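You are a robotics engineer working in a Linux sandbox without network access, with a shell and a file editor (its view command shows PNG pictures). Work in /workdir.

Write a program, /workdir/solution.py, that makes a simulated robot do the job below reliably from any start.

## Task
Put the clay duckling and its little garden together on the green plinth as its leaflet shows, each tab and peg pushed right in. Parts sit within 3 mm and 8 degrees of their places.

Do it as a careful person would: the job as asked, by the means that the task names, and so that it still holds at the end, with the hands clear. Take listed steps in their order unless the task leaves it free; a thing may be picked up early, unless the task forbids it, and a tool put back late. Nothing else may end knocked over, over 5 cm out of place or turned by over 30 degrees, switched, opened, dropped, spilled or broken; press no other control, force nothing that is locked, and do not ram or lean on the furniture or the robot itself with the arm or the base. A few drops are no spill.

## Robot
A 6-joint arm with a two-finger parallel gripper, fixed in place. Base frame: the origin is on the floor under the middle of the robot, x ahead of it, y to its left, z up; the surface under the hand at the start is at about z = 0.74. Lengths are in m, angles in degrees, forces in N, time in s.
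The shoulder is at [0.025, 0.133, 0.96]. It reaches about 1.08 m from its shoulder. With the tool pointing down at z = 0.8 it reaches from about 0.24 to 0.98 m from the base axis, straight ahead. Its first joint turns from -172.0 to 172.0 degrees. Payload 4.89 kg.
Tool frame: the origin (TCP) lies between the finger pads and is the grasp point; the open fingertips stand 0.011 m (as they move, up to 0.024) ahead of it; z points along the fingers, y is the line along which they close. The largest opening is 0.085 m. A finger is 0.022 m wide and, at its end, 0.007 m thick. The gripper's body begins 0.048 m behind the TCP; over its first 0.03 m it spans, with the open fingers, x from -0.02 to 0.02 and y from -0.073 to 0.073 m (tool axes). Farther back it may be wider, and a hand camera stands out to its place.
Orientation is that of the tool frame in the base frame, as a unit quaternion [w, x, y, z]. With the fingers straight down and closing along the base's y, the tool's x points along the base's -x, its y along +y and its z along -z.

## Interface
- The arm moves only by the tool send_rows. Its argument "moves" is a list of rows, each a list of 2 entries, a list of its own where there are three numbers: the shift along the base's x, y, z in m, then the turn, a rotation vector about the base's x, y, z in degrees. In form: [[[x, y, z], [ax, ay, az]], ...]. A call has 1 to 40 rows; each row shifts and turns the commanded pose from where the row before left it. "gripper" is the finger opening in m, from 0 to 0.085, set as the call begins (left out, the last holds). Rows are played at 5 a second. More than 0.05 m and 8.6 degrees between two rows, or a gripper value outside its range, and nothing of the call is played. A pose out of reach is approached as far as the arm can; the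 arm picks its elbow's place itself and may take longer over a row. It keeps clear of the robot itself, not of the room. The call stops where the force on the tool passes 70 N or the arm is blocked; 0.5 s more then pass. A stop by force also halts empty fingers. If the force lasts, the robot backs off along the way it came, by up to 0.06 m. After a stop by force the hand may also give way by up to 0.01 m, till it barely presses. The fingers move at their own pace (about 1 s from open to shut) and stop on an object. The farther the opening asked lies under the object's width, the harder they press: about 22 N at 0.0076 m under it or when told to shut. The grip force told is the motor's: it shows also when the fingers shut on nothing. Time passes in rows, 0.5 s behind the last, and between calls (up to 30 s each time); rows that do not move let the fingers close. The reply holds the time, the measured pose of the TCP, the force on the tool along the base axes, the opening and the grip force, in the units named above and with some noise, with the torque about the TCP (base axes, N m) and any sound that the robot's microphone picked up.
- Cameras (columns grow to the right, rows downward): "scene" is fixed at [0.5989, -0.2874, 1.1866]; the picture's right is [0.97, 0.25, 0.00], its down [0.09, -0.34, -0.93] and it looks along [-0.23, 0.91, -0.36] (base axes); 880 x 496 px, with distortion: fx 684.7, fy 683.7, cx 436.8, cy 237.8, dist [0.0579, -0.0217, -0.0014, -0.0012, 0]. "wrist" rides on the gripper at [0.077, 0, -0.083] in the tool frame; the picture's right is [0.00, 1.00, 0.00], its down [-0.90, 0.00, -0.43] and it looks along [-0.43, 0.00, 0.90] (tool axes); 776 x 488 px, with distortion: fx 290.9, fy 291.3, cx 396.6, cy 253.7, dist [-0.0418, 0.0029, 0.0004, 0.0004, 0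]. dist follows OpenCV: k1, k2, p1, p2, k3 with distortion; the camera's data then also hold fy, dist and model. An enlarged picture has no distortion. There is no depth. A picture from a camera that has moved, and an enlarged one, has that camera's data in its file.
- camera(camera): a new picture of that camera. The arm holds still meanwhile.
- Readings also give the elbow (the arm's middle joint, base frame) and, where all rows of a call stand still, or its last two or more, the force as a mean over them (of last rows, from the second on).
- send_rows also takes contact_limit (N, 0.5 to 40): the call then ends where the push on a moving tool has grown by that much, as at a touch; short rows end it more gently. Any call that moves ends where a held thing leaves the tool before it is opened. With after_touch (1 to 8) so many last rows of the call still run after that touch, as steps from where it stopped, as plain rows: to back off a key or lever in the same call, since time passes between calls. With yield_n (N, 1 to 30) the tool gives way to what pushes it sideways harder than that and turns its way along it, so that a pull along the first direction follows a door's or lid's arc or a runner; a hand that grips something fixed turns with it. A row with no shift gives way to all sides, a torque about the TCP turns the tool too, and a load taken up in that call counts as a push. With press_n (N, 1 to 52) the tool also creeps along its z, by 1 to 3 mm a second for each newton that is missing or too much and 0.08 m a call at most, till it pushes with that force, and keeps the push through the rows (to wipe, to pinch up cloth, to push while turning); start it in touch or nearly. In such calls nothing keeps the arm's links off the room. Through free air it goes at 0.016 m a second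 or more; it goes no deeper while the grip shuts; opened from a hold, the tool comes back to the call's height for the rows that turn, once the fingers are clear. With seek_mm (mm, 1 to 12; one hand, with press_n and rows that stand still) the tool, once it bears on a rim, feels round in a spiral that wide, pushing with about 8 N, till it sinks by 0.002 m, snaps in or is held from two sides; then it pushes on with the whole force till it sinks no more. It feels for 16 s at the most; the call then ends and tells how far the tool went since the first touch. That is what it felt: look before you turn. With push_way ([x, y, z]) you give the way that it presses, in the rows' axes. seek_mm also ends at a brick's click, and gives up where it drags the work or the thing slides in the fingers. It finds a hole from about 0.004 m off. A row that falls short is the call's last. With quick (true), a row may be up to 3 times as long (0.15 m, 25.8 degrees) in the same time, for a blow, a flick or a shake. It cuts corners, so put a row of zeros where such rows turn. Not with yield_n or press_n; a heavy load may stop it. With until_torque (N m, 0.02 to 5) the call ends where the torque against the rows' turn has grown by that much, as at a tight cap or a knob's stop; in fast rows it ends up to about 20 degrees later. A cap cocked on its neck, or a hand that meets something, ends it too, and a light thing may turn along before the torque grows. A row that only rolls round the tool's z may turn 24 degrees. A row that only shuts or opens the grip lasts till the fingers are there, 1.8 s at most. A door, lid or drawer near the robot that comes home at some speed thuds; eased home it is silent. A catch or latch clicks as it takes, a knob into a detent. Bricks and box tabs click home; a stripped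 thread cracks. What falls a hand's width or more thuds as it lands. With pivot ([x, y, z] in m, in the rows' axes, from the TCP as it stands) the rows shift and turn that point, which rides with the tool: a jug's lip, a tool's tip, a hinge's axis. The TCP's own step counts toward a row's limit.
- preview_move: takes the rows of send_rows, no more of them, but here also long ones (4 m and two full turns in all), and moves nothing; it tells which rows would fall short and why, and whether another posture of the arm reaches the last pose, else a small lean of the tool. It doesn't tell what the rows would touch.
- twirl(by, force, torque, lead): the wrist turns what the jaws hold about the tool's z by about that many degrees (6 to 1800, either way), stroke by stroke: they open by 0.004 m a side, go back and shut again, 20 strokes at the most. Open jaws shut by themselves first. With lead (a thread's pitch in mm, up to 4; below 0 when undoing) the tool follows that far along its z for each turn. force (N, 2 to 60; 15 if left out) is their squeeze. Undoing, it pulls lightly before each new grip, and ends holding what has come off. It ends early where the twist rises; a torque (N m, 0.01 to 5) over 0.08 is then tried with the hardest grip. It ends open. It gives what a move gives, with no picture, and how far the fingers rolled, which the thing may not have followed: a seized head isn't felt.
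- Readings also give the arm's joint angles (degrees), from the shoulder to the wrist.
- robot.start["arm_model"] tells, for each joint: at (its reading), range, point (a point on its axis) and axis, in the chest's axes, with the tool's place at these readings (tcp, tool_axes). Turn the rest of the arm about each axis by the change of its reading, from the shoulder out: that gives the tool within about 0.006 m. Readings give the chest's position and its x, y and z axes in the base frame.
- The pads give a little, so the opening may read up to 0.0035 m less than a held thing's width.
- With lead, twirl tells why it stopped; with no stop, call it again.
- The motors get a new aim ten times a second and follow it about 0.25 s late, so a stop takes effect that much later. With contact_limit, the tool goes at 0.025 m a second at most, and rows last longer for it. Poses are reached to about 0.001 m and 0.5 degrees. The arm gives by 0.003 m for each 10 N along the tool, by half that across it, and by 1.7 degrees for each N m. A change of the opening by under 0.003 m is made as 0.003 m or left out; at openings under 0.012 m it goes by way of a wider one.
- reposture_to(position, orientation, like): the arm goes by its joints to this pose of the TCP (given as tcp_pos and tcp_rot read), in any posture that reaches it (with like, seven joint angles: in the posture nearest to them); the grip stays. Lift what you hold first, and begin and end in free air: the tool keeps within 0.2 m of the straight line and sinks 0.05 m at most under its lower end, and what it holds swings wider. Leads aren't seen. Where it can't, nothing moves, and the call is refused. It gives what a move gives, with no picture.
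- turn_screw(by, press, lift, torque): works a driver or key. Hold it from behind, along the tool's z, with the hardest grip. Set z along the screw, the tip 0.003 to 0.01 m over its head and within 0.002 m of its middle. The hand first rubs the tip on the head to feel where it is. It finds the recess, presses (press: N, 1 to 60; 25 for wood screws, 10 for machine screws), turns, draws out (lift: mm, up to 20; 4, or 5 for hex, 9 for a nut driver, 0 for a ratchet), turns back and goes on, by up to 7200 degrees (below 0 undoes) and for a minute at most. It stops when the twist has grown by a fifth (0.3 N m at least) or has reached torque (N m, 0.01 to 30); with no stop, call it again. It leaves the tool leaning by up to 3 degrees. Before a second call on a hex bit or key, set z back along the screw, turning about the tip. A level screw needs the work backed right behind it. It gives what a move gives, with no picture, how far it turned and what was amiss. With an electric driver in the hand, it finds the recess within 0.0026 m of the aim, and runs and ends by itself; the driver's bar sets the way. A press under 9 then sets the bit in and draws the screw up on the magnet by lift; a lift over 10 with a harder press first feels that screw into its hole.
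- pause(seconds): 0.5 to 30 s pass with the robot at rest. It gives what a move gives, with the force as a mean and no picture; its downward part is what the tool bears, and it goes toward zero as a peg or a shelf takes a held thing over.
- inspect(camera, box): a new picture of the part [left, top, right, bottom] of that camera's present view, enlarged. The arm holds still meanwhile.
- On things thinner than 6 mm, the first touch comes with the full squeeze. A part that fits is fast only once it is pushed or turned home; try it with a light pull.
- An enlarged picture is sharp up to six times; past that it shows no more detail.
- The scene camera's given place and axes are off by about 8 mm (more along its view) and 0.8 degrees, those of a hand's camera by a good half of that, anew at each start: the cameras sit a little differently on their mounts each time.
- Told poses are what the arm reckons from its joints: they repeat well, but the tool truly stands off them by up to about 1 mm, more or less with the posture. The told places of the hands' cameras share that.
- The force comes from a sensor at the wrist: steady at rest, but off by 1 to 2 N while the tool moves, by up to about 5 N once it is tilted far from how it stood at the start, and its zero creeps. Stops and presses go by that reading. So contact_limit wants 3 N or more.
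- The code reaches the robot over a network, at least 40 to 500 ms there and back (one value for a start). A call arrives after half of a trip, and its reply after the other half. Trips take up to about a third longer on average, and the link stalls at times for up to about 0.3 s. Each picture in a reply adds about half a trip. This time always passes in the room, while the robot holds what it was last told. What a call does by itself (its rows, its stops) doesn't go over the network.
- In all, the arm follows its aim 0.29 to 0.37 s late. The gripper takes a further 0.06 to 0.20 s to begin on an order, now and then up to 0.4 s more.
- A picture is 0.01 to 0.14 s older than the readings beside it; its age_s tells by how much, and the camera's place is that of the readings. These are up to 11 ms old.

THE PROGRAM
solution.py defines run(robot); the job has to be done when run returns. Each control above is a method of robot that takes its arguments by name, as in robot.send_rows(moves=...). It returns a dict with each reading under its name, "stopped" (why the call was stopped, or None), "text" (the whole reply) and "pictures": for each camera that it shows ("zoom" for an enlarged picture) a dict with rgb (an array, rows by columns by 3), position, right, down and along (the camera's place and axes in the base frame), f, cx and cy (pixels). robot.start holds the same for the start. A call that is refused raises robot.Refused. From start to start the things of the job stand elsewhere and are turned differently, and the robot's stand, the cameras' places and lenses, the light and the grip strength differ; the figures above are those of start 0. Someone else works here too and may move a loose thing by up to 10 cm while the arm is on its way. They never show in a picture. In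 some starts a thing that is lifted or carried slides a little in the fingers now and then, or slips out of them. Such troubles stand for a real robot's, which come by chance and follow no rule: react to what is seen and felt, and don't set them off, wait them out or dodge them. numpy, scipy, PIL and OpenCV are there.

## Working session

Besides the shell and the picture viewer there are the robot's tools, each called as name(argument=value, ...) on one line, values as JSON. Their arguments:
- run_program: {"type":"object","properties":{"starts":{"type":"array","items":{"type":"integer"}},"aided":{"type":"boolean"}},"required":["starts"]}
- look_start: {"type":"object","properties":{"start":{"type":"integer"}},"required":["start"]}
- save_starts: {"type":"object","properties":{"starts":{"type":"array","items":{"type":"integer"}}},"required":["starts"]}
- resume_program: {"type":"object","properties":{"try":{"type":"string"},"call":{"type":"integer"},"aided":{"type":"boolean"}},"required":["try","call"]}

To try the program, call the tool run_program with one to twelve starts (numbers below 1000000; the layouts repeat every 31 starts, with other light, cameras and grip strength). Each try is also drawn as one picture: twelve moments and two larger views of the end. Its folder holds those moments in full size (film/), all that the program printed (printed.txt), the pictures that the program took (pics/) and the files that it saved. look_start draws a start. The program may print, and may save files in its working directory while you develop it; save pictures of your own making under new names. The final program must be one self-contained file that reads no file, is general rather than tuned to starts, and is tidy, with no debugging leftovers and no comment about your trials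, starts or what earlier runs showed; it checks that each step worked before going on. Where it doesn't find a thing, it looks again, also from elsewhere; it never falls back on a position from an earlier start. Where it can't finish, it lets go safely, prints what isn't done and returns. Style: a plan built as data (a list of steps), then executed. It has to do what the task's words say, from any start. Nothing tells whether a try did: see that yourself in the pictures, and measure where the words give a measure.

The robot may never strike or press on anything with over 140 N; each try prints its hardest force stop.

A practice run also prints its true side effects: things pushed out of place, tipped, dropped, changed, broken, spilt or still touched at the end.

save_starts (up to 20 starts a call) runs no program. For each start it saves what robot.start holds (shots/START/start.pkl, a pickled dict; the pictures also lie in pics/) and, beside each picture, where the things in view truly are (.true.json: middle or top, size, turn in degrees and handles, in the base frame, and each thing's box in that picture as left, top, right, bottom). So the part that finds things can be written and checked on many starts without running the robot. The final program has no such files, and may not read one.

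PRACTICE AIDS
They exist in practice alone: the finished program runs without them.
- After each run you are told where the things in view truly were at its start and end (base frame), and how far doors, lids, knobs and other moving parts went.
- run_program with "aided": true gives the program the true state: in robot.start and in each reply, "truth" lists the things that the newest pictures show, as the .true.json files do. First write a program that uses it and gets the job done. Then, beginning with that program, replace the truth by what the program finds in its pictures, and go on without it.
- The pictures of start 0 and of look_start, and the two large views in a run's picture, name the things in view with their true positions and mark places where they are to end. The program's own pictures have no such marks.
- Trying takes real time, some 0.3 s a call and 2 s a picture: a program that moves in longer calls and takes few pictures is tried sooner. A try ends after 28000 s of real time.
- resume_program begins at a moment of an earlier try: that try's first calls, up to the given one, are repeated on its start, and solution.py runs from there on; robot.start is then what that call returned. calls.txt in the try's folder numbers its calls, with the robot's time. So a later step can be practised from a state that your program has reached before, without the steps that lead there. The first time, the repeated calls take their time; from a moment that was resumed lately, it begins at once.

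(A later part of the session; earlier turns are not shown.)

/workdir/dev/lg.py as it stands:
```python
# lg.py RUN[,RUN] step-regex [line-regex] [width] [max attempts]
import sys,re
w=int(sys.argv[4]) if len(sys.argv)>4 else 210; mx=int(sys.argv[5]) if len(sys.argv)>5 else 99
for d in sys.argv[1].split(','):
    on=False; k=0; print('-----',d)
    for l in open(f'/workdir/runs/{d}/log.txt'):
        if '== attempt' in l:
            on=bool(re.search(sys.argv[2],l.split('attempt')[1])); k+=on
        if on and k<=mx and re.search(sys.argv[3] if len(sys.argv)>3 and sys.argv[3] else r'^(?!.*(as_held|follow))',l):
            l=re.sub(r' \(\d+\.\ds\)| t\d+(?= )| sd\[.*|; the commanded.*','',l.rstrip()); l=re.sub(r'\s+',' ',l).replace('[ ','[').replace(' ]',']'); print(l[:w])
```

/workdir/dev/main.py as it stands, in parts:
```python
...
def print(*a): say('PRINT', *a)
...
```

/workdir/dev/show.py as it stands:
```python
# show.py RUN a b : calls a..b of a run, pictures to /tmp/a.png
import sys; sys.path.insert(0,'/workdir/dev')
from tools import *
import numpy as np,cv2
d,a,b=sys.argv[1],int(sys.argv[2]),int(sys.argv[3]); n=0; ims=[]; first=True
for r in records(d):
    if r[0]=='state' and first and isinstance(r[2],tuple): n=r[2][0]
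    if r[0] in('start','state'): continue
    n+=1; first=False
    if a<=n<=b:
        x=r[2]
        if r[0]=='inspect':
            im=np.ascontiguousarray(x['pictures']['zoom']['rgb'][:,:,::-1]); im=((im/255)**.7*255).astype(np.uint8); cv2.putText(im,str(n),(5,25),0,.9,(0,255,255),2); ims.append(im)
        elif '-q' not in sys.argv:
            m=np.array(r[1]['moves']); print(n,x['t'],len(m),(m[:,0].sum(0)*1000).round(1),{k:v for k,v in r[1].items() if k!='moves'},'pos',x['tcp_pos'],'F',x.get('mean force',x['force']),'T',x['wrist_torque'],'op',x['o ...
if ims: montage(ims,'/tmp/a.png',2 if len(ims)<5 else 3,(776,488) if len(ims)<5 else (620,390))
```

```bash
cd /workdir && python3 dev/lg.py 017_start9,017_start12 'bobble|review' '' 200
```

```text
----- 017_start9
#723 == attempt bobble
#727 find bobble s0.66 t62.6 y-37.1 [e[-0.4 1. 1.8] y-150.0]
#727 grasp_for bobble cost 1.8 w17.1 lean 30>32 goal z0.870 y[-1. 0. 0.]
#732 take opening 16.8
#734 see_hold True bobble s0.58 t83.1 y-37.0 [e[2.1 4.2 2.6] y-150.0] d[-6.36 0.18 -1.89] r[-0.31 -20.39 0.16]
#740 see_hold True bobble s0.52 t14.6 y-124.7 [e[1.9 -3. -4.2] y63.0] d[1.63 3.13 -1.38] r[-1.76 -0.41 -16.69]
#740 compare bobble s0.48 t14.7 y-124.6 [e[1.9 -3.2 -3.8] y63.0] | hat s0.87 t0.3 y136.4 [e[-1.3 -1.2 0.] y136.0] err 31.7 0.3 14.5
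#743 see_hold True bobble s0.59 t12.6 y-115.8 [e[1.2 -2.3 -3.6] y58.0] d[1.03 3.05 -0.2] r[-0.57 -1.16 -15.14]
#743 compare bobble s0.57 t13.0 y-116.2 [e[1.1 -2.3 -3.7] y58.0] | hat s0.76 t0.2 y136.3 [e[-1.2 -1.4 0.1] y136.0] err 11.8 0.4 12.8
PRINT bobble: the bobble cannot be set in as it is held
#743 == attempt bobble
#745 see_hold True bobble s0.70 t29.2 y-114.5 [e[1.6 -1.9 -4.] y63.0] d[-0.47 0.17 0.82] r[-1.2 -0.08 -1.21]
#750 feel gone 0.2/7.7: -0.1:1.1/0.9 0.2:2.9/1.4 0.2:3.2/1.2
#752 lay_down bobble s0.70 t62.5 y-149.9
#760 find bobble s0.69 t62.7 y-52.5 [e[0.2 2.6 0.6] y6.0]
#760 grasp_for bobble cost 2.1 w17.1 lean 15>78 goal z0.870 y[-1. -0. -0.]
#765 take opening 16.3
#767 see_hold True bobble s0.69 t63.3 y-52.9 [e[1.1 4.2 0.3] y6.0] d[-0.66 0.02 0.59] r[0.11 -0.67 0.44]
#773 see_hold True bobble s0.45 t1.6 y-103.5 [e[1.5 1. -4.] y-67.0] d[-0.34 -0.27 -0.12] r[-0.37 0.07 -1.21]
#773 compare bobble s0.45 t1.9 y-103.7 [e[1.5 1. -4.1] y-67.0] | hat s0.83 t0.2 y136.4 [e[-1.3 -1.2 0.3] y136.0] err 28.2 0.7 1.7
#776 see_hold True bobble s0.46 t0.1 y-103.4 [e[1.5 0.6 -4.7] y-68.0] d[-0.17 -0.11 -0.03] r[0.33 0.3 0.28]
#776 compare bobble s0.46 t0.3 y-103.3 [e[1.5 0.6 -4.7] y-68.0] | hat s0.87 t0.2 y136.4 [e[-1.3 -1.2 0.3] y136.0] err 12.5 0.2 0.5
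#786 feel gone 9.7/9.0: 1.8:-0.4/0.9 2.7:-0.2/0.5 4.8:-0.2/0.5 6.0:0.4/0.7 7.9:0.1/0.4 8.7:0.1/0.4 8.7:0.1/0.6 8.7:0.1/0.6 9.7:0.6/0.5
#788 feel gone 0.5/3.2: 0.1:3.0/0.4 0.5:7.7/0.1
#792 compare bobble s0.75 t0.5 y-103.2 [e[0.9 1.3 -3.9] y-66.0] | hat s0.85 t0.2 y136.4 [e[-1.3 -0.9 0.4] y136.0] err -0.8 0.3 0.4
#792 == attempt review
#800 compare bobble s0.76 t1.6 y-102.7 [e[0.9 0.5 -3.2] y-66.0] | hat s0.69 t0.3 y136.1 [e[-1.5 -1.7 1.3] y136.0] err -1.0 0.4 1.3
#800 compare hat s0.61 t0.7 y135.6 [e[-1.6 -1.7 1.3] y136.0] | plinth s0.72 t0.1 y-44.0 [e[-2.3 -2. 0.4] y-44.0] err -0.1 0.3 0.7
#800 compare beak s0.58 t74.0 y-44.6 [e[-2.2 -2. 0.2] y-44.0] | head s0.57 t0.1 y-45.3 [e[-1.9 -1.8 0.6] y-45.0] err 0.4 1.4 2.5
#800 compare wing s0.62 t63.8 y-134.3 r1 [e[-1.9 -2.1 1.4] y45.0] | body s0.57 t1.0 y-45.0 [e[-2. -2. 1.1] y-45.0] err 0.4 0.3 2.9
#800 compare wing s0.68 t63.4 y45.5 r-1 [e[-2.3 -1.9 1.3] y45.0] | body s0.58 t0.9 y-44.9 [e[-2. -2. 1.3] y-45.0] err 0.0 1.5 4.3
#800 compare tail s0.68 t58.7 y136.1 [e[-1.6 -1.3 1.1] y135.0] | body s0.57 t0.8 y-45.0 [e[-2.1 -2. 1.2] y-45.0] err -0.2 0.7 4.0
#800 compare egg s0.74 t1.4 y-134.1 [e[-1.7 -1.6 1.4] y90.0] | plinth s0.71 t0.1 y-44.0 [e[-2.3 -2. 0.3] y-44.0] err 0.5 0.2 1.5
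#800 compare tulip s0.53 t0.2 y-115.4 [e[-2. -1.1 2.7] y-130.0] | plinth s0.70 t0.1 y-44.0 [e[-2.3 -2. 0.4] y-44.0] err 0.2 0.4 0.2
#800 compare toadstool s0.55 t0.2 y87.5 [e[-2.1 -1.7 0.7] y-84.0] | plinth s0.73 t0.1 y-44.0 [e[-2.3 -2. 0.4] y-44.0] err 0.3 0.3 0.1
#800 compare foot s0.67 t4.0 y-27.8 [e[-2.2 -1.7 1.] y-28.0] | plinth s0.72 t0.1 y-44.0 [e[-2.3 -2. 0.4] y-44.0] err -0.1 0.3 4.1
#800 compare foot s0.65 t2.6 y-60.2 [e[-1.6 -2.3 0.9] y-60.0] | plinth s0.73 t0.1 y-44.0 [e[-2.3 -1.9 0.5] y-44.0] err -0.2 0.3 2.7
----- 017_start12
#712 == attempt bobble
#716 find bobble s0.84 t0.3 y105.6 [e[1.6 0.2 0.6] y-110.0]
#716 grasp_for bobble cost 1.3 w17.1 lean 23>22 goal z0.871 y[0.61 0.79 0.]
PRINT bobble: the bobble is not where it was
#718 == attempt bobble
PRINT bobble: no bobble is to be seen
#722 == attempt bobble
#734 survey plinth s0.85 t0.0 y117.0 [e[1. 1.3 0.4] y117.0]; bobble s0.33 t124.7 y-11.3 [e[0.6 2.6 2.7] y-58.0]
#738 find bobble s0.65 t62.5 y-166.4 [e[0.4 -4.9 0.1] y-58.0]
#738 grasp_for bobble cost 6.0 w17.0 lean 45>45 goal z0.741 y[-0.4 0.42 -0.81]
#745 feel gone 1.5/3.7: 1.2:-0.3/0.4 1.5:1.1/0.4 1.5:2.1/0.3
#747 take opening 16.4
#749 see_hold True bobble s0.68 t62.4 y-166.8 [e[0.1 -5.3 0.4] y-59.0] d[-0.32 0.71 0.34] r[-0.52 0.46 0.29]
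#757 feel gone 3.8/5.6: 1.1:0.1/0.2 1.1:0.2/0.1 2.1:0.2/0.2 3.3:0.2/0.1 3.8:1.6/0.1
#759 lay_down bobble s0.68 t62.6 y-75.0 [e[6.3 0.4 -0.8] y34.0]
#759 == attempt bobble
#763 find bobble s0.78 t62.8 y82.0 [e[-0.1 -1.4 -0.3] y34.0]
#763 grasp_for bobble cost 2.0 w17.1 lean 8>71 goal z0.871 y[-1. 0. 0.]
#771 feel gone 2.1/4.3: 1.1:0.5/0.5 1.0:0.5/0.6 2.0:0.5/0.5 2.1:2.8/1.0
#773 take opening 16.9
#775 see_hold True bobble s0.77 t62.2 y80.5 [e[0. -1.5 -0.2] y34.0] d[-0.36 0.6 0.08] r[0.18 0.36 1.3]
#781 see_hold True bobble s0.71 t22.4 y-112.8 [e[0.7 0.8 0.2] y-151.0] d[2.67 -5.39 1.14] r[0.94 8.22 21.47]
#781 compare bobble s0.71 t24.5 y-113.0 [e[0.6 0.9 0.3] y-151.0] | hat s0.84 t0.3 y-62.6 [e[1.4 -0.1 0.6] y116.0] err 30.2 1.0 24.3
PRINT bobble: the bobble cannot be set in as it is held
#781 == attempt bobble
#783 see_hold True bobble s0.67 t24.4 y-113.1 [e[0.6 0.8 0.1] y-151.0] d[-0.14 -0.03 0.05] r[-0.21 0.09 -0.06]
#790 feel gone 2.3/4.9: -0.1:0.6/0.5 1.0:0.5/0.6 1.0:0.5/0.7 2.0:0.4/0.3 2.3:3.0/0.7
#792 lay_down bobble s0.67 t0.1 y-149.9 [e[5.9 -5.2 5.1] y160.0]
#796 find bobble s0.66 t62.6 y-81.5 [e[4.3 3.7 -0.4] y160.0]
#796 grasp_for bobble cost 4.4 w17.2 lean 30>93 goal z0.870 y[-0.99 -0.05 0.1]
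#802 feel gone 1.7/3.2: 1.1:0.1/0.2 1.7:1.5/0.2
#804 take opening 16.4
#806 see_hold True bobble s0.72 t61.7 y-81.2 [e[4.5 3. -0.6] y151.0] d[0.79 -0.2 0.11] r[-0.29 0.74 -0.54]
#812 see_hold True bobble s0.42 t1.1 y-122.3 [e[3.5 1.8 -3.2] y114.0] d[1.02 0.59 -0.01] r[0.09 0.85 0.05]
#812 compare bobble s0.42 t1.6 y-122.2 [e[3.8 1.7 -2.9] y114.0] | hat s0.83 t0.3 y-62.6 [e[1.6 -0.4 0.7] y116.0] err 29.9 1.4 1.4
#815 see_hold True bobble s0.41 t1.4 y-121.9 [e[4.3 1.7 -2.5] y115.0] d[0.04 -0.02 0.11] r[0.13 1.1 -0.39]
#815 compare bobble s0.42 t1.8 y-122.2 [e[4.4 1.7 -2.4] y115.0] | hat s0.84 t0.3 y-62.6 [e[1.6 -0.5 0.7] y116.0] err 12.3 0.5 1.7
#822 feel gone 8.8/9.0: 1.7:0.0/0.4 2.9:0.0/0.2 4.8:0.1/0.2 5.9:0.1/0.1 7.9:-0.2/0.2 8.8:-0.1/0.2
#825 feel gone 0.7/4.1: 0.5:1.8/0.2 0.7:6.6/0.2 0.7:9.7/0.6
#829 compare bobble s0.69 t1.1 y-122.2 [e[4.5 1.4 -3.2] y114.0] | hat s0.86 t0.3 y-62.7 [e[1.6 -0.6 0.9] y116.0] err -0.7 0.3 0.8
#829 == attempt review
#837 compare bobble s0.82 t0.6 y-121.6 [e[4.3 1.4 -3.2] y114.0] | hat s0.67 t0.3 y-62.7 [e[1.4 -0.5 0.9] y116.0] err -0.6 0.2 0.4
#837 compare hat s0.64 t0.2 y-62.8 [e[1.4 -0.4 1.1] y116.0] | plinth s0.73 t0.0 y117.0 [e[1.2 0.5 0.1] y117.0] err -0.0 0.5 0.2
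#837 compare beak s0.63 t73.8 y117.6 [e[1.8 -0.4 -0.2] y117.0] | head s0.62 t0.0 y116.8 [e[1.2 -0.3 0.1] y117.0] err 0.4 1.2 2.8
#837 compare wing s0.68 t64.1 y26.5 r0 [e[1. 0.3 1.] y-153.0] | body s0.54 t0.5 y116.2 [e[1.4 0.3 0.9] y117.0] err 0.3 1.2 4.5
#837 compare wing s0.66 t64.3 y-153.0 r1 [e[1.1 0.4 1.] y-153.0] | body s0.52 t0.3 y116.3 [e[1.5 0.4 1.1] y117.0] err 0.1 1.0 4.1
#837 compare tail s0.75 t58.8 y-63.1 [e[0.8 -0.1 0.8] y-63.0] | body s0.53 t0.1 y116.3 [e[1.5 0.4 1.2] y117.0] err -0.4 1.2 3.9
#837 compare egg s0.85 t0.4 y-95.2 [e[1.5 -0.3 1.] y110.0] | plinth s0.73 t0.0 y117.0 [e[1.2 0.5 0.] y117.0] err 0.4 0.4 0.4
#837 compare tulip s0.55 t0.3 y-48.5 [e[1.1 0.3 2.7] y-38.0] | plinth s0.74 t0.0 y117.0 [e[1.2 0.5 0.1] y117.0] err 0.5 0.3 0.3
#837 compare toadstool s0.58 t0.6 y-91.1 [e[1.6 0.1 0.7] y139.0] | plinth s0.73 t0.0 y117.0 [e[1.2 0.5 0.] y117.0] err 0.6 0.3 0.5
#837 compare foot s0.74 t4.2 y132.6 [e[1.4 -0.6 0.6] y133.0] | plinth s0.74 t0.0 y117.0 [e[1.2 0.5 0.1] y117.0] err 0.0 0.5 4.2
#837 compare foot s0.70 t4.6 y100.7 [e[0.5 -0.2 0.6] y101.0] | plinth s0.74 t0.1 y117.0 [e[1.2 0.5 0.1] y117.0] err -0.0 0.4 4.7
```

View /workdir/runs/017_start9/film.png

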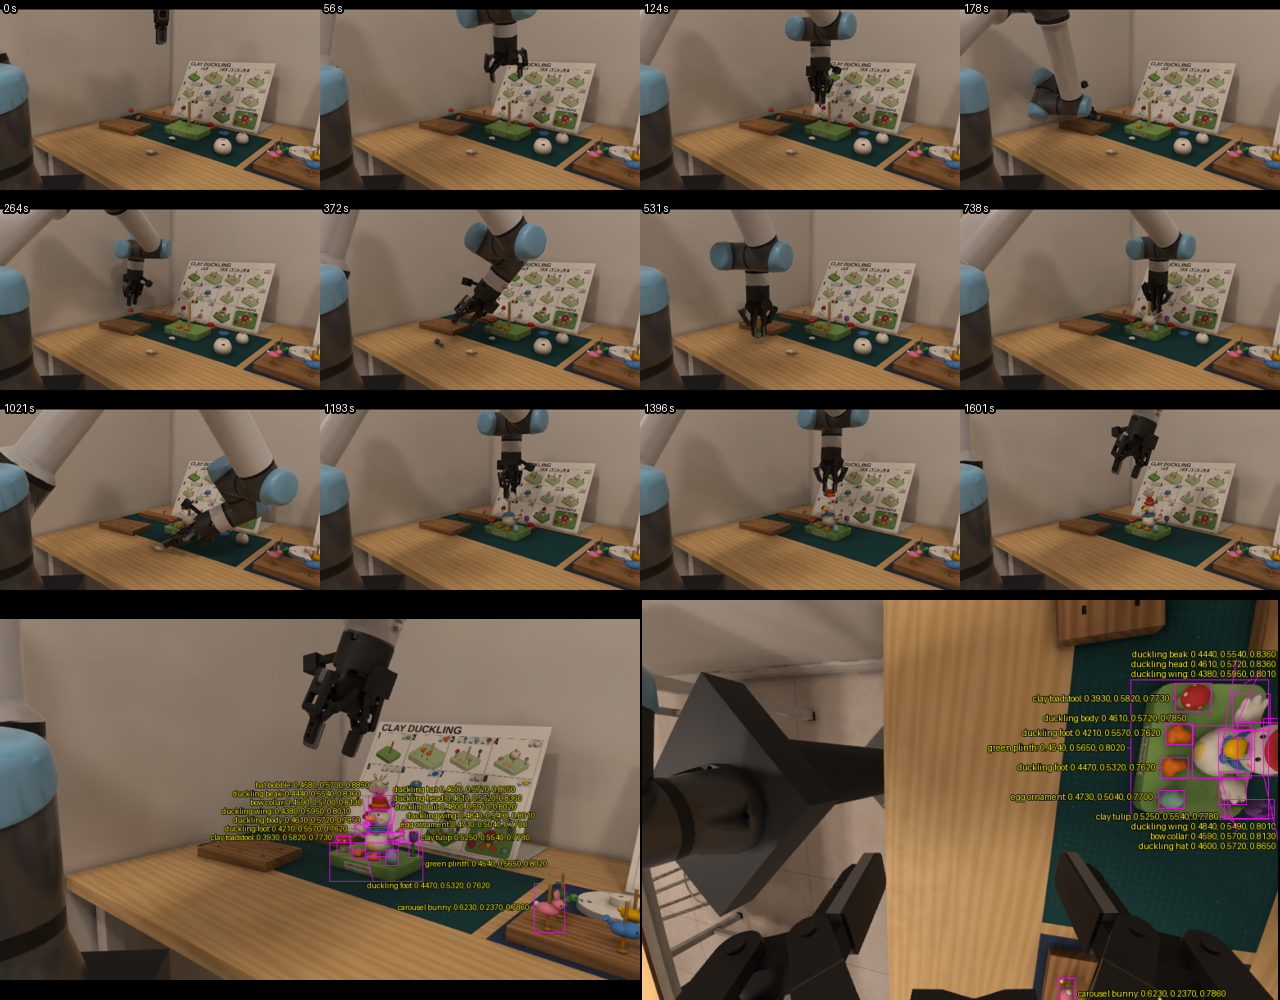

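```bash
cd /workdir && python3 dev/show.py 017_start9 724 800 -q && python3 -c "
from PIL import Image; im=Image.open('/tmp/a.png'); print(im.size)"; python3 dev/show.py 017_start9 753 777 -q
```

```text
(1860, 3900)
```

View /tmp/a.png

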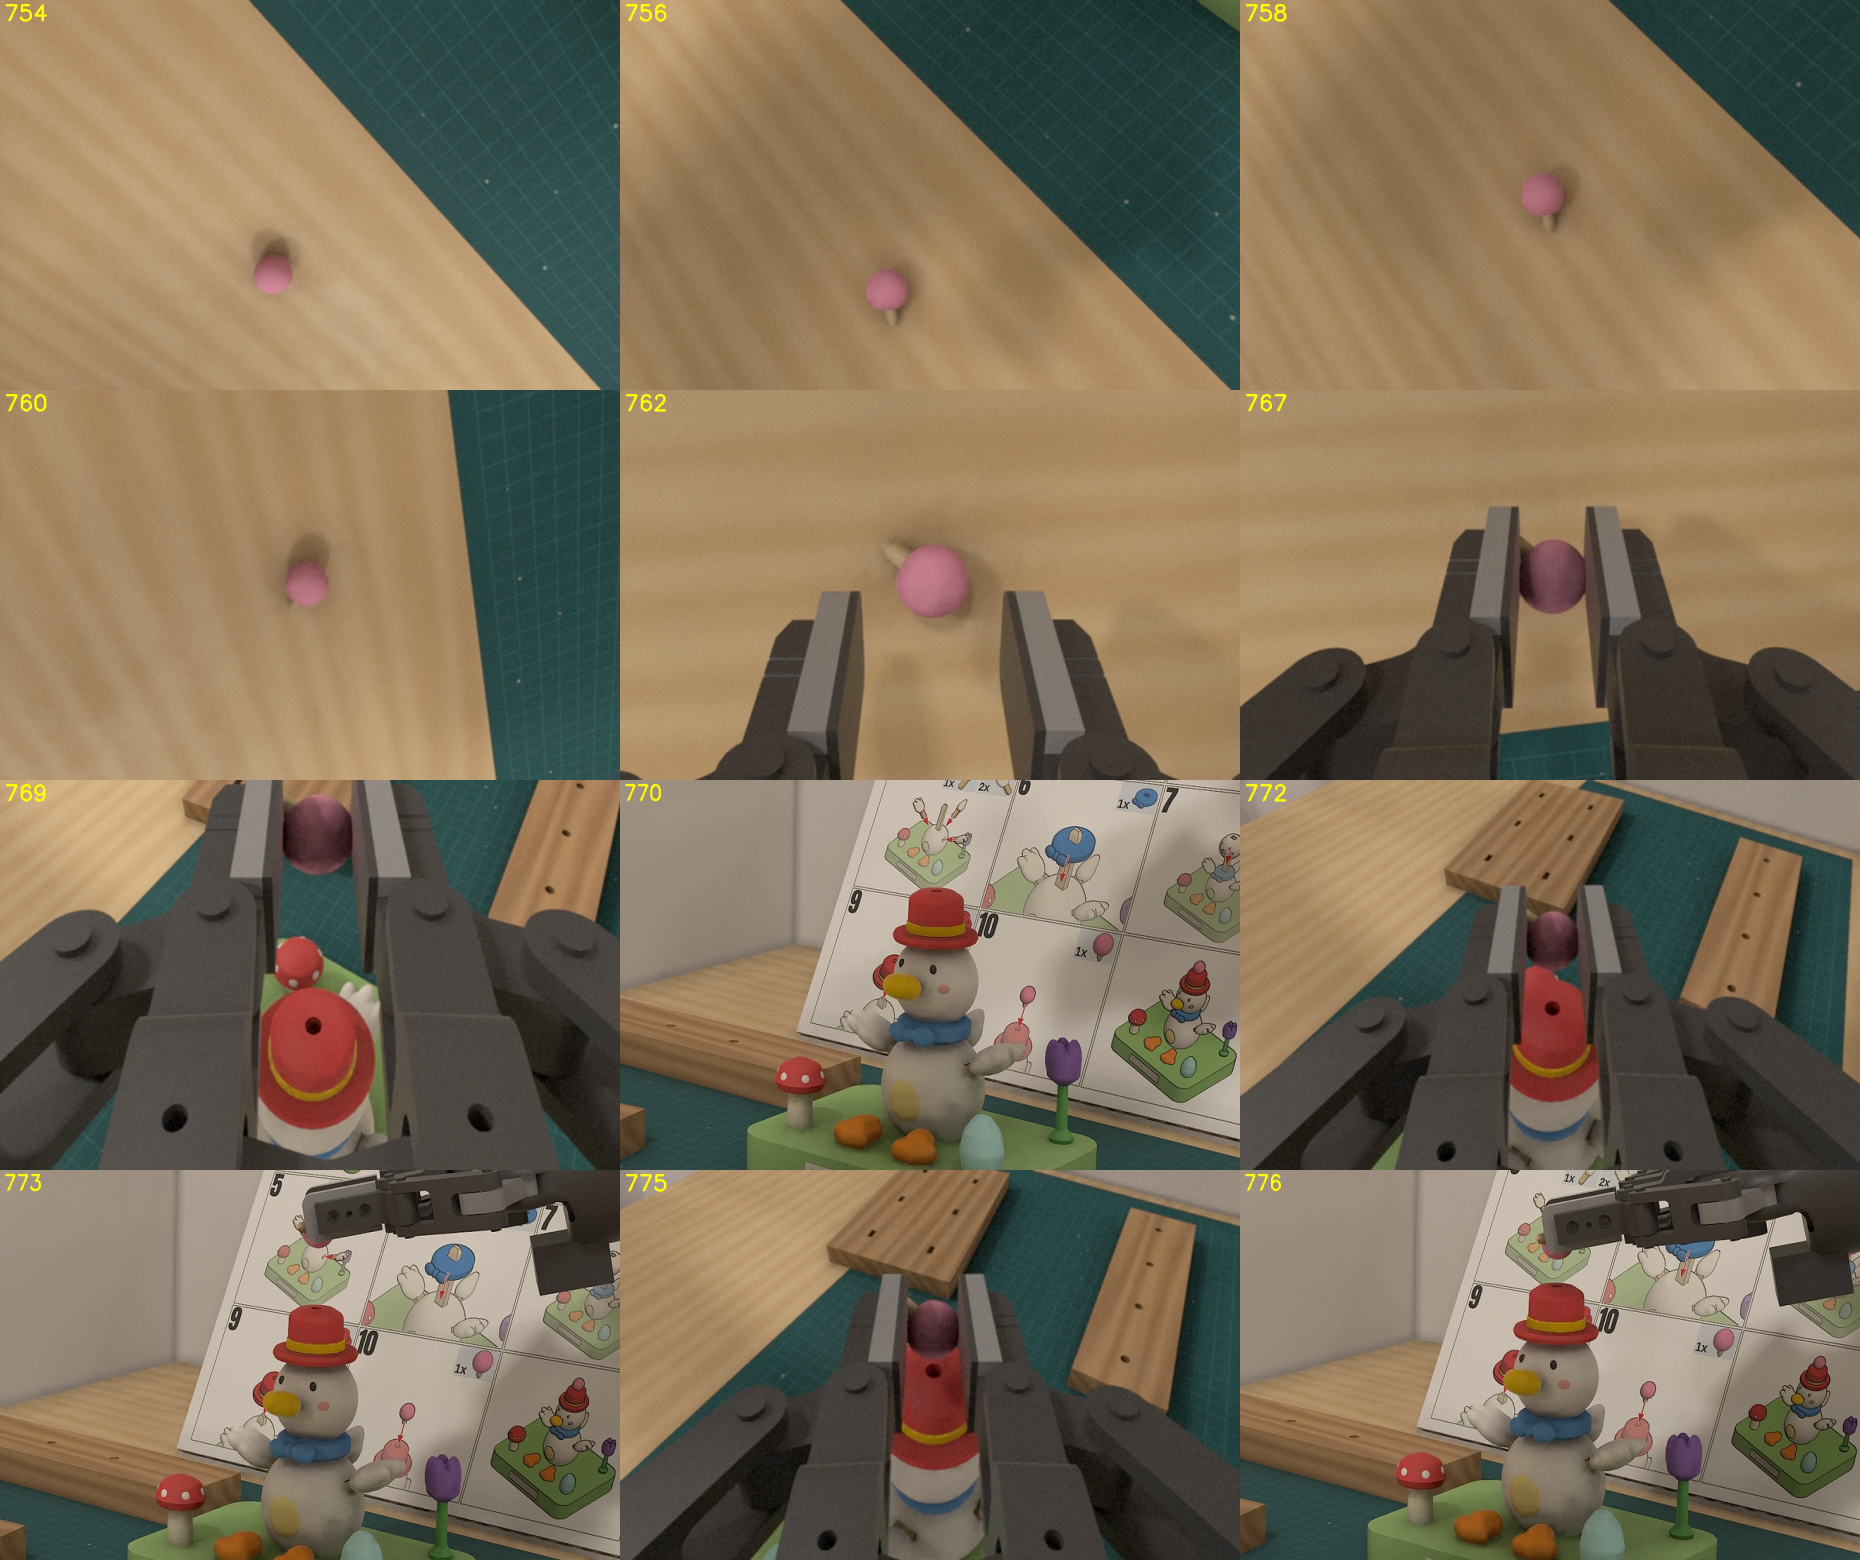

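```bash
cd /workdir && python3 dev/lg.py 017_start4 'tulip' '^(?!.*(as_held|follow|feel))' 190 12; python3 dev/lg.py 017_start5 'left wing' '^(?!.*(as_held|follow|feel))' 250 7
```

```text
----- 017_start4
#219 == attempt tulip
#223 find tulip s0.75 t86.8 y129.3 [e[1.8 2.2 1.2] y108.0]
#223 grasp_for tulip cost 10.4 w59.7 lean 45>45 goal z0.750 y[0.1 -0.05 0.99]
PRINT tulip: the fingers missed the tulip
#237 == attempt tulip
#242 find tulip s0.77 t86.1 y130.6 [e[1.1 2. 1.1] y-50.0]
#242 grasp_for None
#242 stroke_for tulip way[35.36 -35.36 0.] z[-0.44 0.44 -0.78] y[-0.55 0.55 0.63] at[-330.98 -113.52 7.72]
#289 == attempt tulip
#297 find tulip s0.76 t86.1 y131.1 [e[1.3 2.7 1.3] y-48.0]
#297 grasp_for None
#297 stroke_for tulip way[25. -43.3 0.] z[-0.44 0.44 -0.78] y[-0.55 0.55 0.63] at[-332.04 -113.62 7.86]
#337 == attempt tulip
#345 find tulip s0.71 t86.2 y131.1 [e[1.4 2. 1.1] y-47.0]
#345 grasp_for None
#345 stroke_for tulip way[25. -43.3 0.] z[-0.39 0.39 -0.84] y[-0.59 0.59 0.54] at[-332.23 -113.35 7.66]
#386 == attempt tulip
#394 find tulip s0.77 t86.2 y129.1 [e[1.4 1.9 1.1] y-44.0]
#394 grasp_for None
#394 stroke_for tulip way[35.36 -35.36 0.] z[-0.39 0.39 -0.84] y[-0.59 0.59 0.54] at[-331.43 -114.14 7.73]
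#434 == attempt tulip
#442 find tulip s0.75 t86.5 y126.7 [e[1.7 2.6 0.6] y-31.0]
#442 grasp_for None
#442 stroke_for tulip way[25. -43.3 0.] z[-0.39 0.39 -0.84] y[-0.59 0.59 0.54] at[-331.01 -114.03 7.2]
#479 == attempt tulip
#487 find tulip s0.73 t86.7 y124.2 [e[1.9 2.1 0.8] y117.0]
#487 grasp_for None
#487 stroke_for tulip way[25. -43.3 0.] z[-0.39 0.39 -0.84] y[-0.59 0.59 0.54] at[-329.85 -115.01 7.4]
#526 == attempt tulip
#534 find tulip s0.72 t86.1 y118.9 [e[2.1 1.6 0.9] y117.0]
#534 grasp_for None
#534 stroke_for tulip way[25. -43.3 0.] z[-0.44 0.44 -0.78] y[-0.55 0.55 0.63] at[-327.17 -115.96 7.52]
#574 == attempt tulip
#582 find tulip s0.69 t86.0 y113.8 [e[1.4 1.5 1.] y116.0]
#582 grasp_for tulip cost 7.4 w22.3 lean 30>66 goal z0.750 y[-0.69 0.05 -0.72]
#591 take opening 19.5
PRINT tulip: the arm was stopped (stopped in row 3: the held thing left the tool)
#592 == attempt tulip
#605 survey plinth s0.89 t0.0 y-45.1 [e[0.2 0.4 0.] y-45.0]; tulip s0.27 t26.7 y-6.3 [e[6.4 15.9 -15.5] y149.0]; body s0.57 t0.6 y-92.8 [e[-0.5 0.4 0.5] y-93.0]; head s0.62 t0.3 y3.9 [e[0.2 
#613 find tulip s0.69 t86.3 y138.5 [e[1.5 2.5 0.9] y149.0]
#613 grasp_for None
#613 stroke_for tulip way[35.36 -35.36 0.] z[-0.39 0.39 -0.84] y[-0.59 0.59 0.54] at[-326.59 -127.96 7.67]
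#651 == attempt tulip
#659 find tulip s0.72 t86.1 y142.4 [e[1. 2.7 1.1] y-44.0]
#659 grasp_for None
#659 stroke_for tulip way[35.36 -35.36 0.] z[-0.44 0.44 -0.78] y[-0.55 0.55 0.63] at[-327.08 -128.16 7.93]
#701 == attempt tulip
#709 find tulip s0.70 t86.3 y142.3 [e[1.7 2.4 1.2] y-41.0]
#709 grasp_for None
#709 stroke_for tulip way[35.36 -35.36 0.] z[-0.39 0.39 -0.84] y[-0.59 0.59 0.54] at[-327.83 -127.95 7.96]
----- 017_start5
#391 == attempt left wing
#395 find wing s0.79 t97.0 y118.5 r-11 [e[-0.3 -0.3 0.5] y118.0]
#395 grasp_for None
#395 stroke_for wing way[35.36 -35.36 0.] z[-0.44 0.44 -0.78] y[-0.55 0.55 0.63] at[-325.36 -186.82 6.91]
#434 == attempt left wing
#442 find wing s0.74 t102.1 y118.0 r6 [e[-0.3 -0.6 0.8] y118.0]
#442 grasp_for None
#442 stroke_for wing way[35.36 -35.36 0.] z[-0.44 0.44 -0.78] y[0.55 -0.55 -0.63] at[-325.87 -186.31 7.19]
#484 == attempt left wing
#492 find wing s0.62 t83.1 y119.5 r15 [e[-1.1 0. 0.] y120.0]
#492 grasp_for None
#492 stroke_for wing way[25. -43.3 0.] z[-0.44 0.44 -0.78] y[-0.55 0.55 0.63] at[-327.61 -185.72 5.39]
#528 == attempt left wing
PRINT left wing: no wing is to be seen
#532 == attempt left wing
#544 survey plinth s0.85 t0.0 y-45.7 [e[-0.9 0. -0.2] y-46.0]; head s0.70 t0.1 y-78.5 [e[-1.2 -0.7 -0.] y-78.0]; head s0.45 t84.6 y42.2; hat s0.59 t0.8 y-157.6 [e[-0.9 -1. 0.5] y-102.0]; collar s0.68 t0.4 y-108.2 [e[-1. -1.1 0.] y-108.0]; beak s0.66 
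PRINT left wing: no wing is to be seen
#552 == attempt left wing
#564 survey plinth s0.85 t0.0 y-45.7 [e[-0.6 0.2 -0.1] y-46.0]; head s0.72 t0.3 y-78.3 [e[-0.7 -0.4 0.1] y-78.0]; head s0.46 t78.1 y92.9; hat s0.65 t0.8 y-111.0 [e[-0.2 -0.7 0.7] y-102.0]; collar s0.66 t0.4 y-108.7 [e[-0.8 -0.9 0.] y-108.0]; beak s0.
PRINT left wing: no wing is to be seen
#572 == attempt left wing
#584 survey plinth s0.85 t0.0 y-45.7 [e[-0.7 0.2 0.] y-46.0]; head s0.69 t0.3 y-78.5 [e[-0.9 -0.6 0.3] y-78.0]; tail s0.29 t95.3 y-53.0; hat s0.65 t0.4 y-46.2 [e[-0.6 -0.6 1.7] y-102.0]; collar s0.66 t0.5 y-108.8 [e[-0.6 -0.9 -0.1] y-108.0]; beak s0.
#592 find wing s0.70 t83.3 y121.4 r17 [e[-0.1 -0.4 0.2] y121.0]
#592 grasp_for None
#592 stroke_for wing way[35.36 -35.36 0.] z[-0.44 0.44 -0.78] y[-0.55 0.55 0.63] at[-329.26 -186.59 5.66]
```

```bash
cd /workdir && python3 dev/show.py 017_start4 238 292 | cut -c1-200 | sed -e 's/  */ /g' | head -60
```

```text
238 536.2 10 [ 17.7 -17.6 27.3] {} pos [0.2038, 0.7233, 0.7869] F [-1.91, 0.92, 1.0] T [-0.21, -0.28, 0.09] op 0.0693 0.1 
239 539.3 11 [ 10.2 -55.5 48.5] {'gripper': 0.085} pos [0.2142, 0.668, 0.8354] F [-1.47, 0.87, 1.48] T [-0.2, -0.21, -0.02] op 0.0853 0.1 
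241 543.0 12 [55. 81. -3.3] {'gripper': 0.085} pos [0.2689, 0.7492, 0.8324] F [-0.24, -0.2, 0.1] T [-0.06, -0.07, 0.12] op 0.0853 0.1 
243 563.9 19 [-69.2 5.3 -30.8] {'gripper': 0} pos [0.1998, 0.7543, 0.8009] F [-1.2, 0.87, 0.8] T [-0.14, -0.17, 0.1] op 0.0 22.2 
244 565.9 6 [ 0. 0. -15.] {'contact_limit': 3} pos [0.2001, 0.7545, 0.7863] F [-1.37, 0.78, 1.16] T [-0.22, -0.24, 0.12] op 0.0 22.8 
245 567.3 3 [-0. -0. -1.2] {} pos [0.2, 0.7545, 0.7853] F [-1.1, 0.48, 1.59] T [-0.21, -0.21, 0.1] op 0.0 22.4 
246 568.7 3 [ 0. -0. -1.1] {} pos [0.2001, 0.7544, 0.7842] F [-0.83, 0.63, 1.92] T [-0.22, -0.19, 0.14] op 0.0 23.6 
247 570.1 3 [ 0. -0. -1.] {} pos [0.2, 0.7543, 0.7834] F [-1.34, 0.72, 1.3] T [-0.18, -0.24, 0.08] op 0.0 22.6 
248 571.5 3 [-0. -0. -1.2] {} pos [0.2001, 0.7544, 0.7812] F [-1.32, 0.62, 1.43] T [-0.22, -0.26, 0.11] op 0.0 23.3 
249 572.9 3 [-0. -0. -1.2] {} pos [0.2, 0.7543, 0.7802] F [-1.67, 1.01, 1.26] T [-0.2, -0.27, 0.08] op 0.0 22.5 
250 574.3 3 [-0.1 0. -1.2] {} pos [0.1999, 0.7545, 0.7793] F [-1.51, 0.87, 1.37] T [-0.23, -0.27, 0.1] op 0.0 22.7 
251 575.7 3 [-0. 0. -1.2] {} pos [0.2, 0.7542, 0.7781] F [-1.23, 0.72, 1.34] T [-0.22, -0.22, 0.11] op 0.0 22.6 
252 577.1 3 [-0. -0. -1.2] {} pos [0.1999, 0.7542, 0.7772] F [-1.08, 1.01, 1.38] T [-0.21, -0.19, 0.14] op 0.0 22.8 
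253 578.5 3 [ 0. 0. -1.2] {} pos [0.2, 0.7543, 0.7763] F [-0.53, 0.19, 3.49] T [-0.21, -0.17, 0.15] op 0.0 22.6 
254 579.9 3 [ 0.1 -0.1 -0.5] {} pos [0.2001, 0.7543, 0.7763] F [-0.31, 0.15, 4.11] T [-0.2, -0.19, 0.13] op 0.0 22.6 
255 581.2 3 [ 2.1 -2.1 0. ] {'contact_limit': 6} pos [0.2021, 0.7522, 0.7752] F [-1.08, 0.91, 1.02] T [-0.23, -0.2, 0.14] op 0.0 23.0 
256 582.6 3 [ 0. 0. -1.3] {} pos [0.2021, 0.7523, 0.7743] F [-1.12, 1.08, 1.26] T [-0.21, -0.2, 0.13] op 0.0 22.8 
257 584.0 3 [ 0. 0. -1.2] {} pos [0.2023, 0.7521, 0.7737] F [-0.89, 0.58, 3.04] T [-0.22, -0.22, 0.12] op 0.0 22.9 
258 585.4 3 [ 0. -0. -0.7] {} pos [0.2028, 0.7518, 0.7734] F [-0.57, -0.2, 5.3] T [-0.16, -0.12, 0.14] op 0.0 22.4 
259 586.8 3 [ 2.1 -2.1 0. ] {'contact_limit': 6} pos [0.2048, 0.7501, 0.772] F [-1.3, 0.65, 0.96] T [-0.15, -0.23, 0.07] op 0.0 22.3 
260 588.2 3 [-0. -0. -1.3] {} pos [0.2047, 0.7501, 0.7713] F [-1.34, 0.33, 1.9] T [-0.12, -0.23, 0.05] op 0.0 22.6 
261 589.6 3 [-0. -0.1 -1. ] {} pos [0.205, 0.7498, 0.7711] F [-1.15, -0.27, 3.55] T [-0.18, -0.21, 0.08] op 0.0 22.9 
262 591.0 3 [ 0. -0.1 -0.5] {} pos [0.2052, 0.7495, 0.7709] F [0.67, 0.39, 5.22] T [-0.17, -0.22, 0.07] op 0.0 23.1 
263 592.4 3 [ 0.2 -0.1 -0. ] {} pos [0.2052, 0.7495, 0.7709] F [0.68, 0.37, 5.2] T [-0.16, -0.18, 0.08] op 0.0 22.4 
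264 593.8 3 [ 0.2 -0.1 -0. ] {} pos [0.2052, 0.7495, 0.7709] F [0.63, 0.42, 5.24] T [-0.14, -0.24, 0.04] op 0.0 22.8 
265 595.2 3 [ 0.2 -0.1 -0. ] {} pos [0.206, 0.749, 0.7707] F [-0.83, -0.98, 5.32] T [-0.16, -0.22, 0.06] op 0.0 22.5 
266 596.5 3 [ 0. -0.2 0. ] {} pos [0.206, 0.749, 0.7707] F [-0.98, -1.13, 5.31] T [-0.12, -0.23, 0.05] op 0.0 23.0 
267 597.9 3 [ 0. -0.2 0. ] {} pos [0.206, 0.749, 0.7707] F [-0.99, -1.13, 5.37] T [-0.17, -0.23, 0.06] op 0.0 23.1 
268 599.3 3 [ 0. -0.2 0. ] {} pos [0.206, 0.749, 0.7707] F [-0.98, -1.16, 5.3] T [-0.18, -0.25, 0.06] op 0.0 22.6 
269 600.7 3 [ 0. -0.2 0. ] {} pos [0.2051, 0.7482, 0.7697] F [-0.92, 0.31, 2.51] T [-0.19, -0.24, 0.09] op 0.0 22.9 
270 602.1 3 [ 0. -0.1 -0.8] {} pos [0.2053, 0.7483, 0.7691] F [-0.8, 0.16, 2.32] T [-0.15, -0.23, 0.07] op 0.0 22.5 
271 603.5 3 [ 0. -0.1 -0.9] {} pos [0.205, 0.7484, 0.7668] F [-0.72, -0.3, 2.93] T [-0.19, -0.25, 0.07] op 0.0 23.2 
272 604.9 3 [ 0.1 -0.1 -0.7] {} pos [0.2051, 0.7485, 0.767] F [-1.46, 0.58, 1.23] T [-0.19, -0.25, 0.07] op 0.0 22.4 
273 606.3 3 [-0. -0. -1.2] {} pos [0.2053, 0.7485, 0.7663] F [-1.16, 0.41, 1.45] T [-0.18, -0.28, 0.05] op 0.0 22.8 
274 607.7 3 [ 0. -0.1 -1.1] {} pos [0.2056, 0.7485, 0.7644] F [-0.3, -0.21, 2.15] T [-0.22, -0.21, 0.14] op 0.0 23.3 
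275 609.1 3 [ 2.1 -2.1 0. ] {'contact_limit': 6} pos [0.2073, 0.7464, 0.7643] F [-1.84, 0.93, 1.58] T [-0.26, -0.34, 0.07] op 0.0 22.7 
276 610.4 3 [ 2.1 -2.1 0. ] {'contact_limit': 6} pos [0.2089, 0.7446, 0.7644] F [-1.16, 0.71, 1.37] T [-0.14, -0.19, 0.08] op 0.0 23.0 
277 611.8 3 [ 2.1 -2.1 0. ] {'contact_limit': 6} pos [0.2109, 0.742, 0.7643] F [-0.89, 0.66, 1.52] T [-0.2, -0.18, 0.13] op 0.0 22.4 
278 613.2 3 [ 2.1 -2.1 0. ] {'contact_limit': 6} pos [0.2129, 0.7403, 0.764] F [-1.02, 0.91, 1.36] T [-0.2, -0.21, 0.13] op 0.0 23.0 
279 614.6 3 [ 2.1 -2.1 0. ] {'contact_limit': 6} pos [0.2147, 0.7374, 0.764] F [-0.76, 0.86, 1.12] T [-0.2, -0.14, 0.15] op 0.0 22.6 
280 616.0 3 [ 2.1 -2.1 0. ] {'contact_limit': 6} pos [0.2178, 0.7358, 0.765] F [-1.75, 1.03, 0.91] T [-0.25, -0.26, 0.09] op 0.0 22.6 
281 617.4 3 [ 2.1 -2.1 0. ] {'contact_limit': 6} pos [0.2198, 0.7339, 0.7649] F [-1.53, 1.45, 0.57] T [-0.23, -0.19, 0.13] op 0.0 22.8 
282 618.8 3 [ 2.1 -2.1 0. ] {'contact_limit': 6} pos [0.2215, 0.732, 0.7649] F [-1.36, 1.32, 0.39] T [-0.22, -0.22, 0.11] op 0.0 23.1 
283 620.2 3 [ 2.1 -2.1 0. ] {'contact_limit': 6} pos [0.2235, 0.7294, 0.7647] F [-1.22, 1.15, 1.12] T [-0.28, -0.26, 0.1] op 0.0 22.2 
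284 621.6 3 [ 2.1 -2.1 0. ] {'contact_limit': 6} pos [0.2259, 0.7271, 0.7647] F [-1.63, 0.92, 1.6] T [-0.22, -0.31, 0.07] op 0.0 22.9 
285 623.0 3 [ 2.1 -2.1 0. ] {'contact_limit': 6} pos [0.2276, 0.7254, 0.7646] F [-1.47, 0.72, 0.96] T [-0.21, -0.21, 0.1] op 0.0 22.5 
286 624.3 3 [ 2.1 -2.1 0. ] {'contact_limit': 6} pos [0.2296, 0.723, 0.7646] F [-1.53, 0.86, 1.35] T [-0.18, -0.22, 0.1] op 0.0 22.9 
287 625.7 3 [ 2.1 -2.1 0. ] {'contact_limit': 6} pos [0.2317, 0.7211, 0.7646] F [-0.83, 0.97, 1.34] T [-0.27, -0.16, 0.18] op 0.0 23.0 
288 627.1 3 [ 2.1 -2.1 0. ] {'contact_limit': 6} pos [0.2338, 0.7188, 0.7645] F [-1.49, 1.25, 1.25] T [-0.28, -0.24, 0.13] op 0.0 22.6 
289 629.3 7 [ 0. 0. 36.9] {} pos [0.2345, 0.7189, 0.8013] F [-0.99, 0.96, 1.26] T [-0.19, -0.18, 0.12] op 0.0 22.9 
290 632.5 11 [ 1.2 -21.2 51.9] {'gripper': 0.085} pos [0.2354, 0.6978, 0.8532] F [-0.47, 0.79, 0.49] T [-0.13, -0.1, 0.07] op 0.0853 0.0 
292 636.5 14 [ 32. 22.4 -14.2] {'gripper': 0.085} pos [0.2678, 0.7202, 0.8393] F [-0.22, -0.91, 1.19] T [0.06, -0.17, 0.03] op 0.0853 0.1 
```

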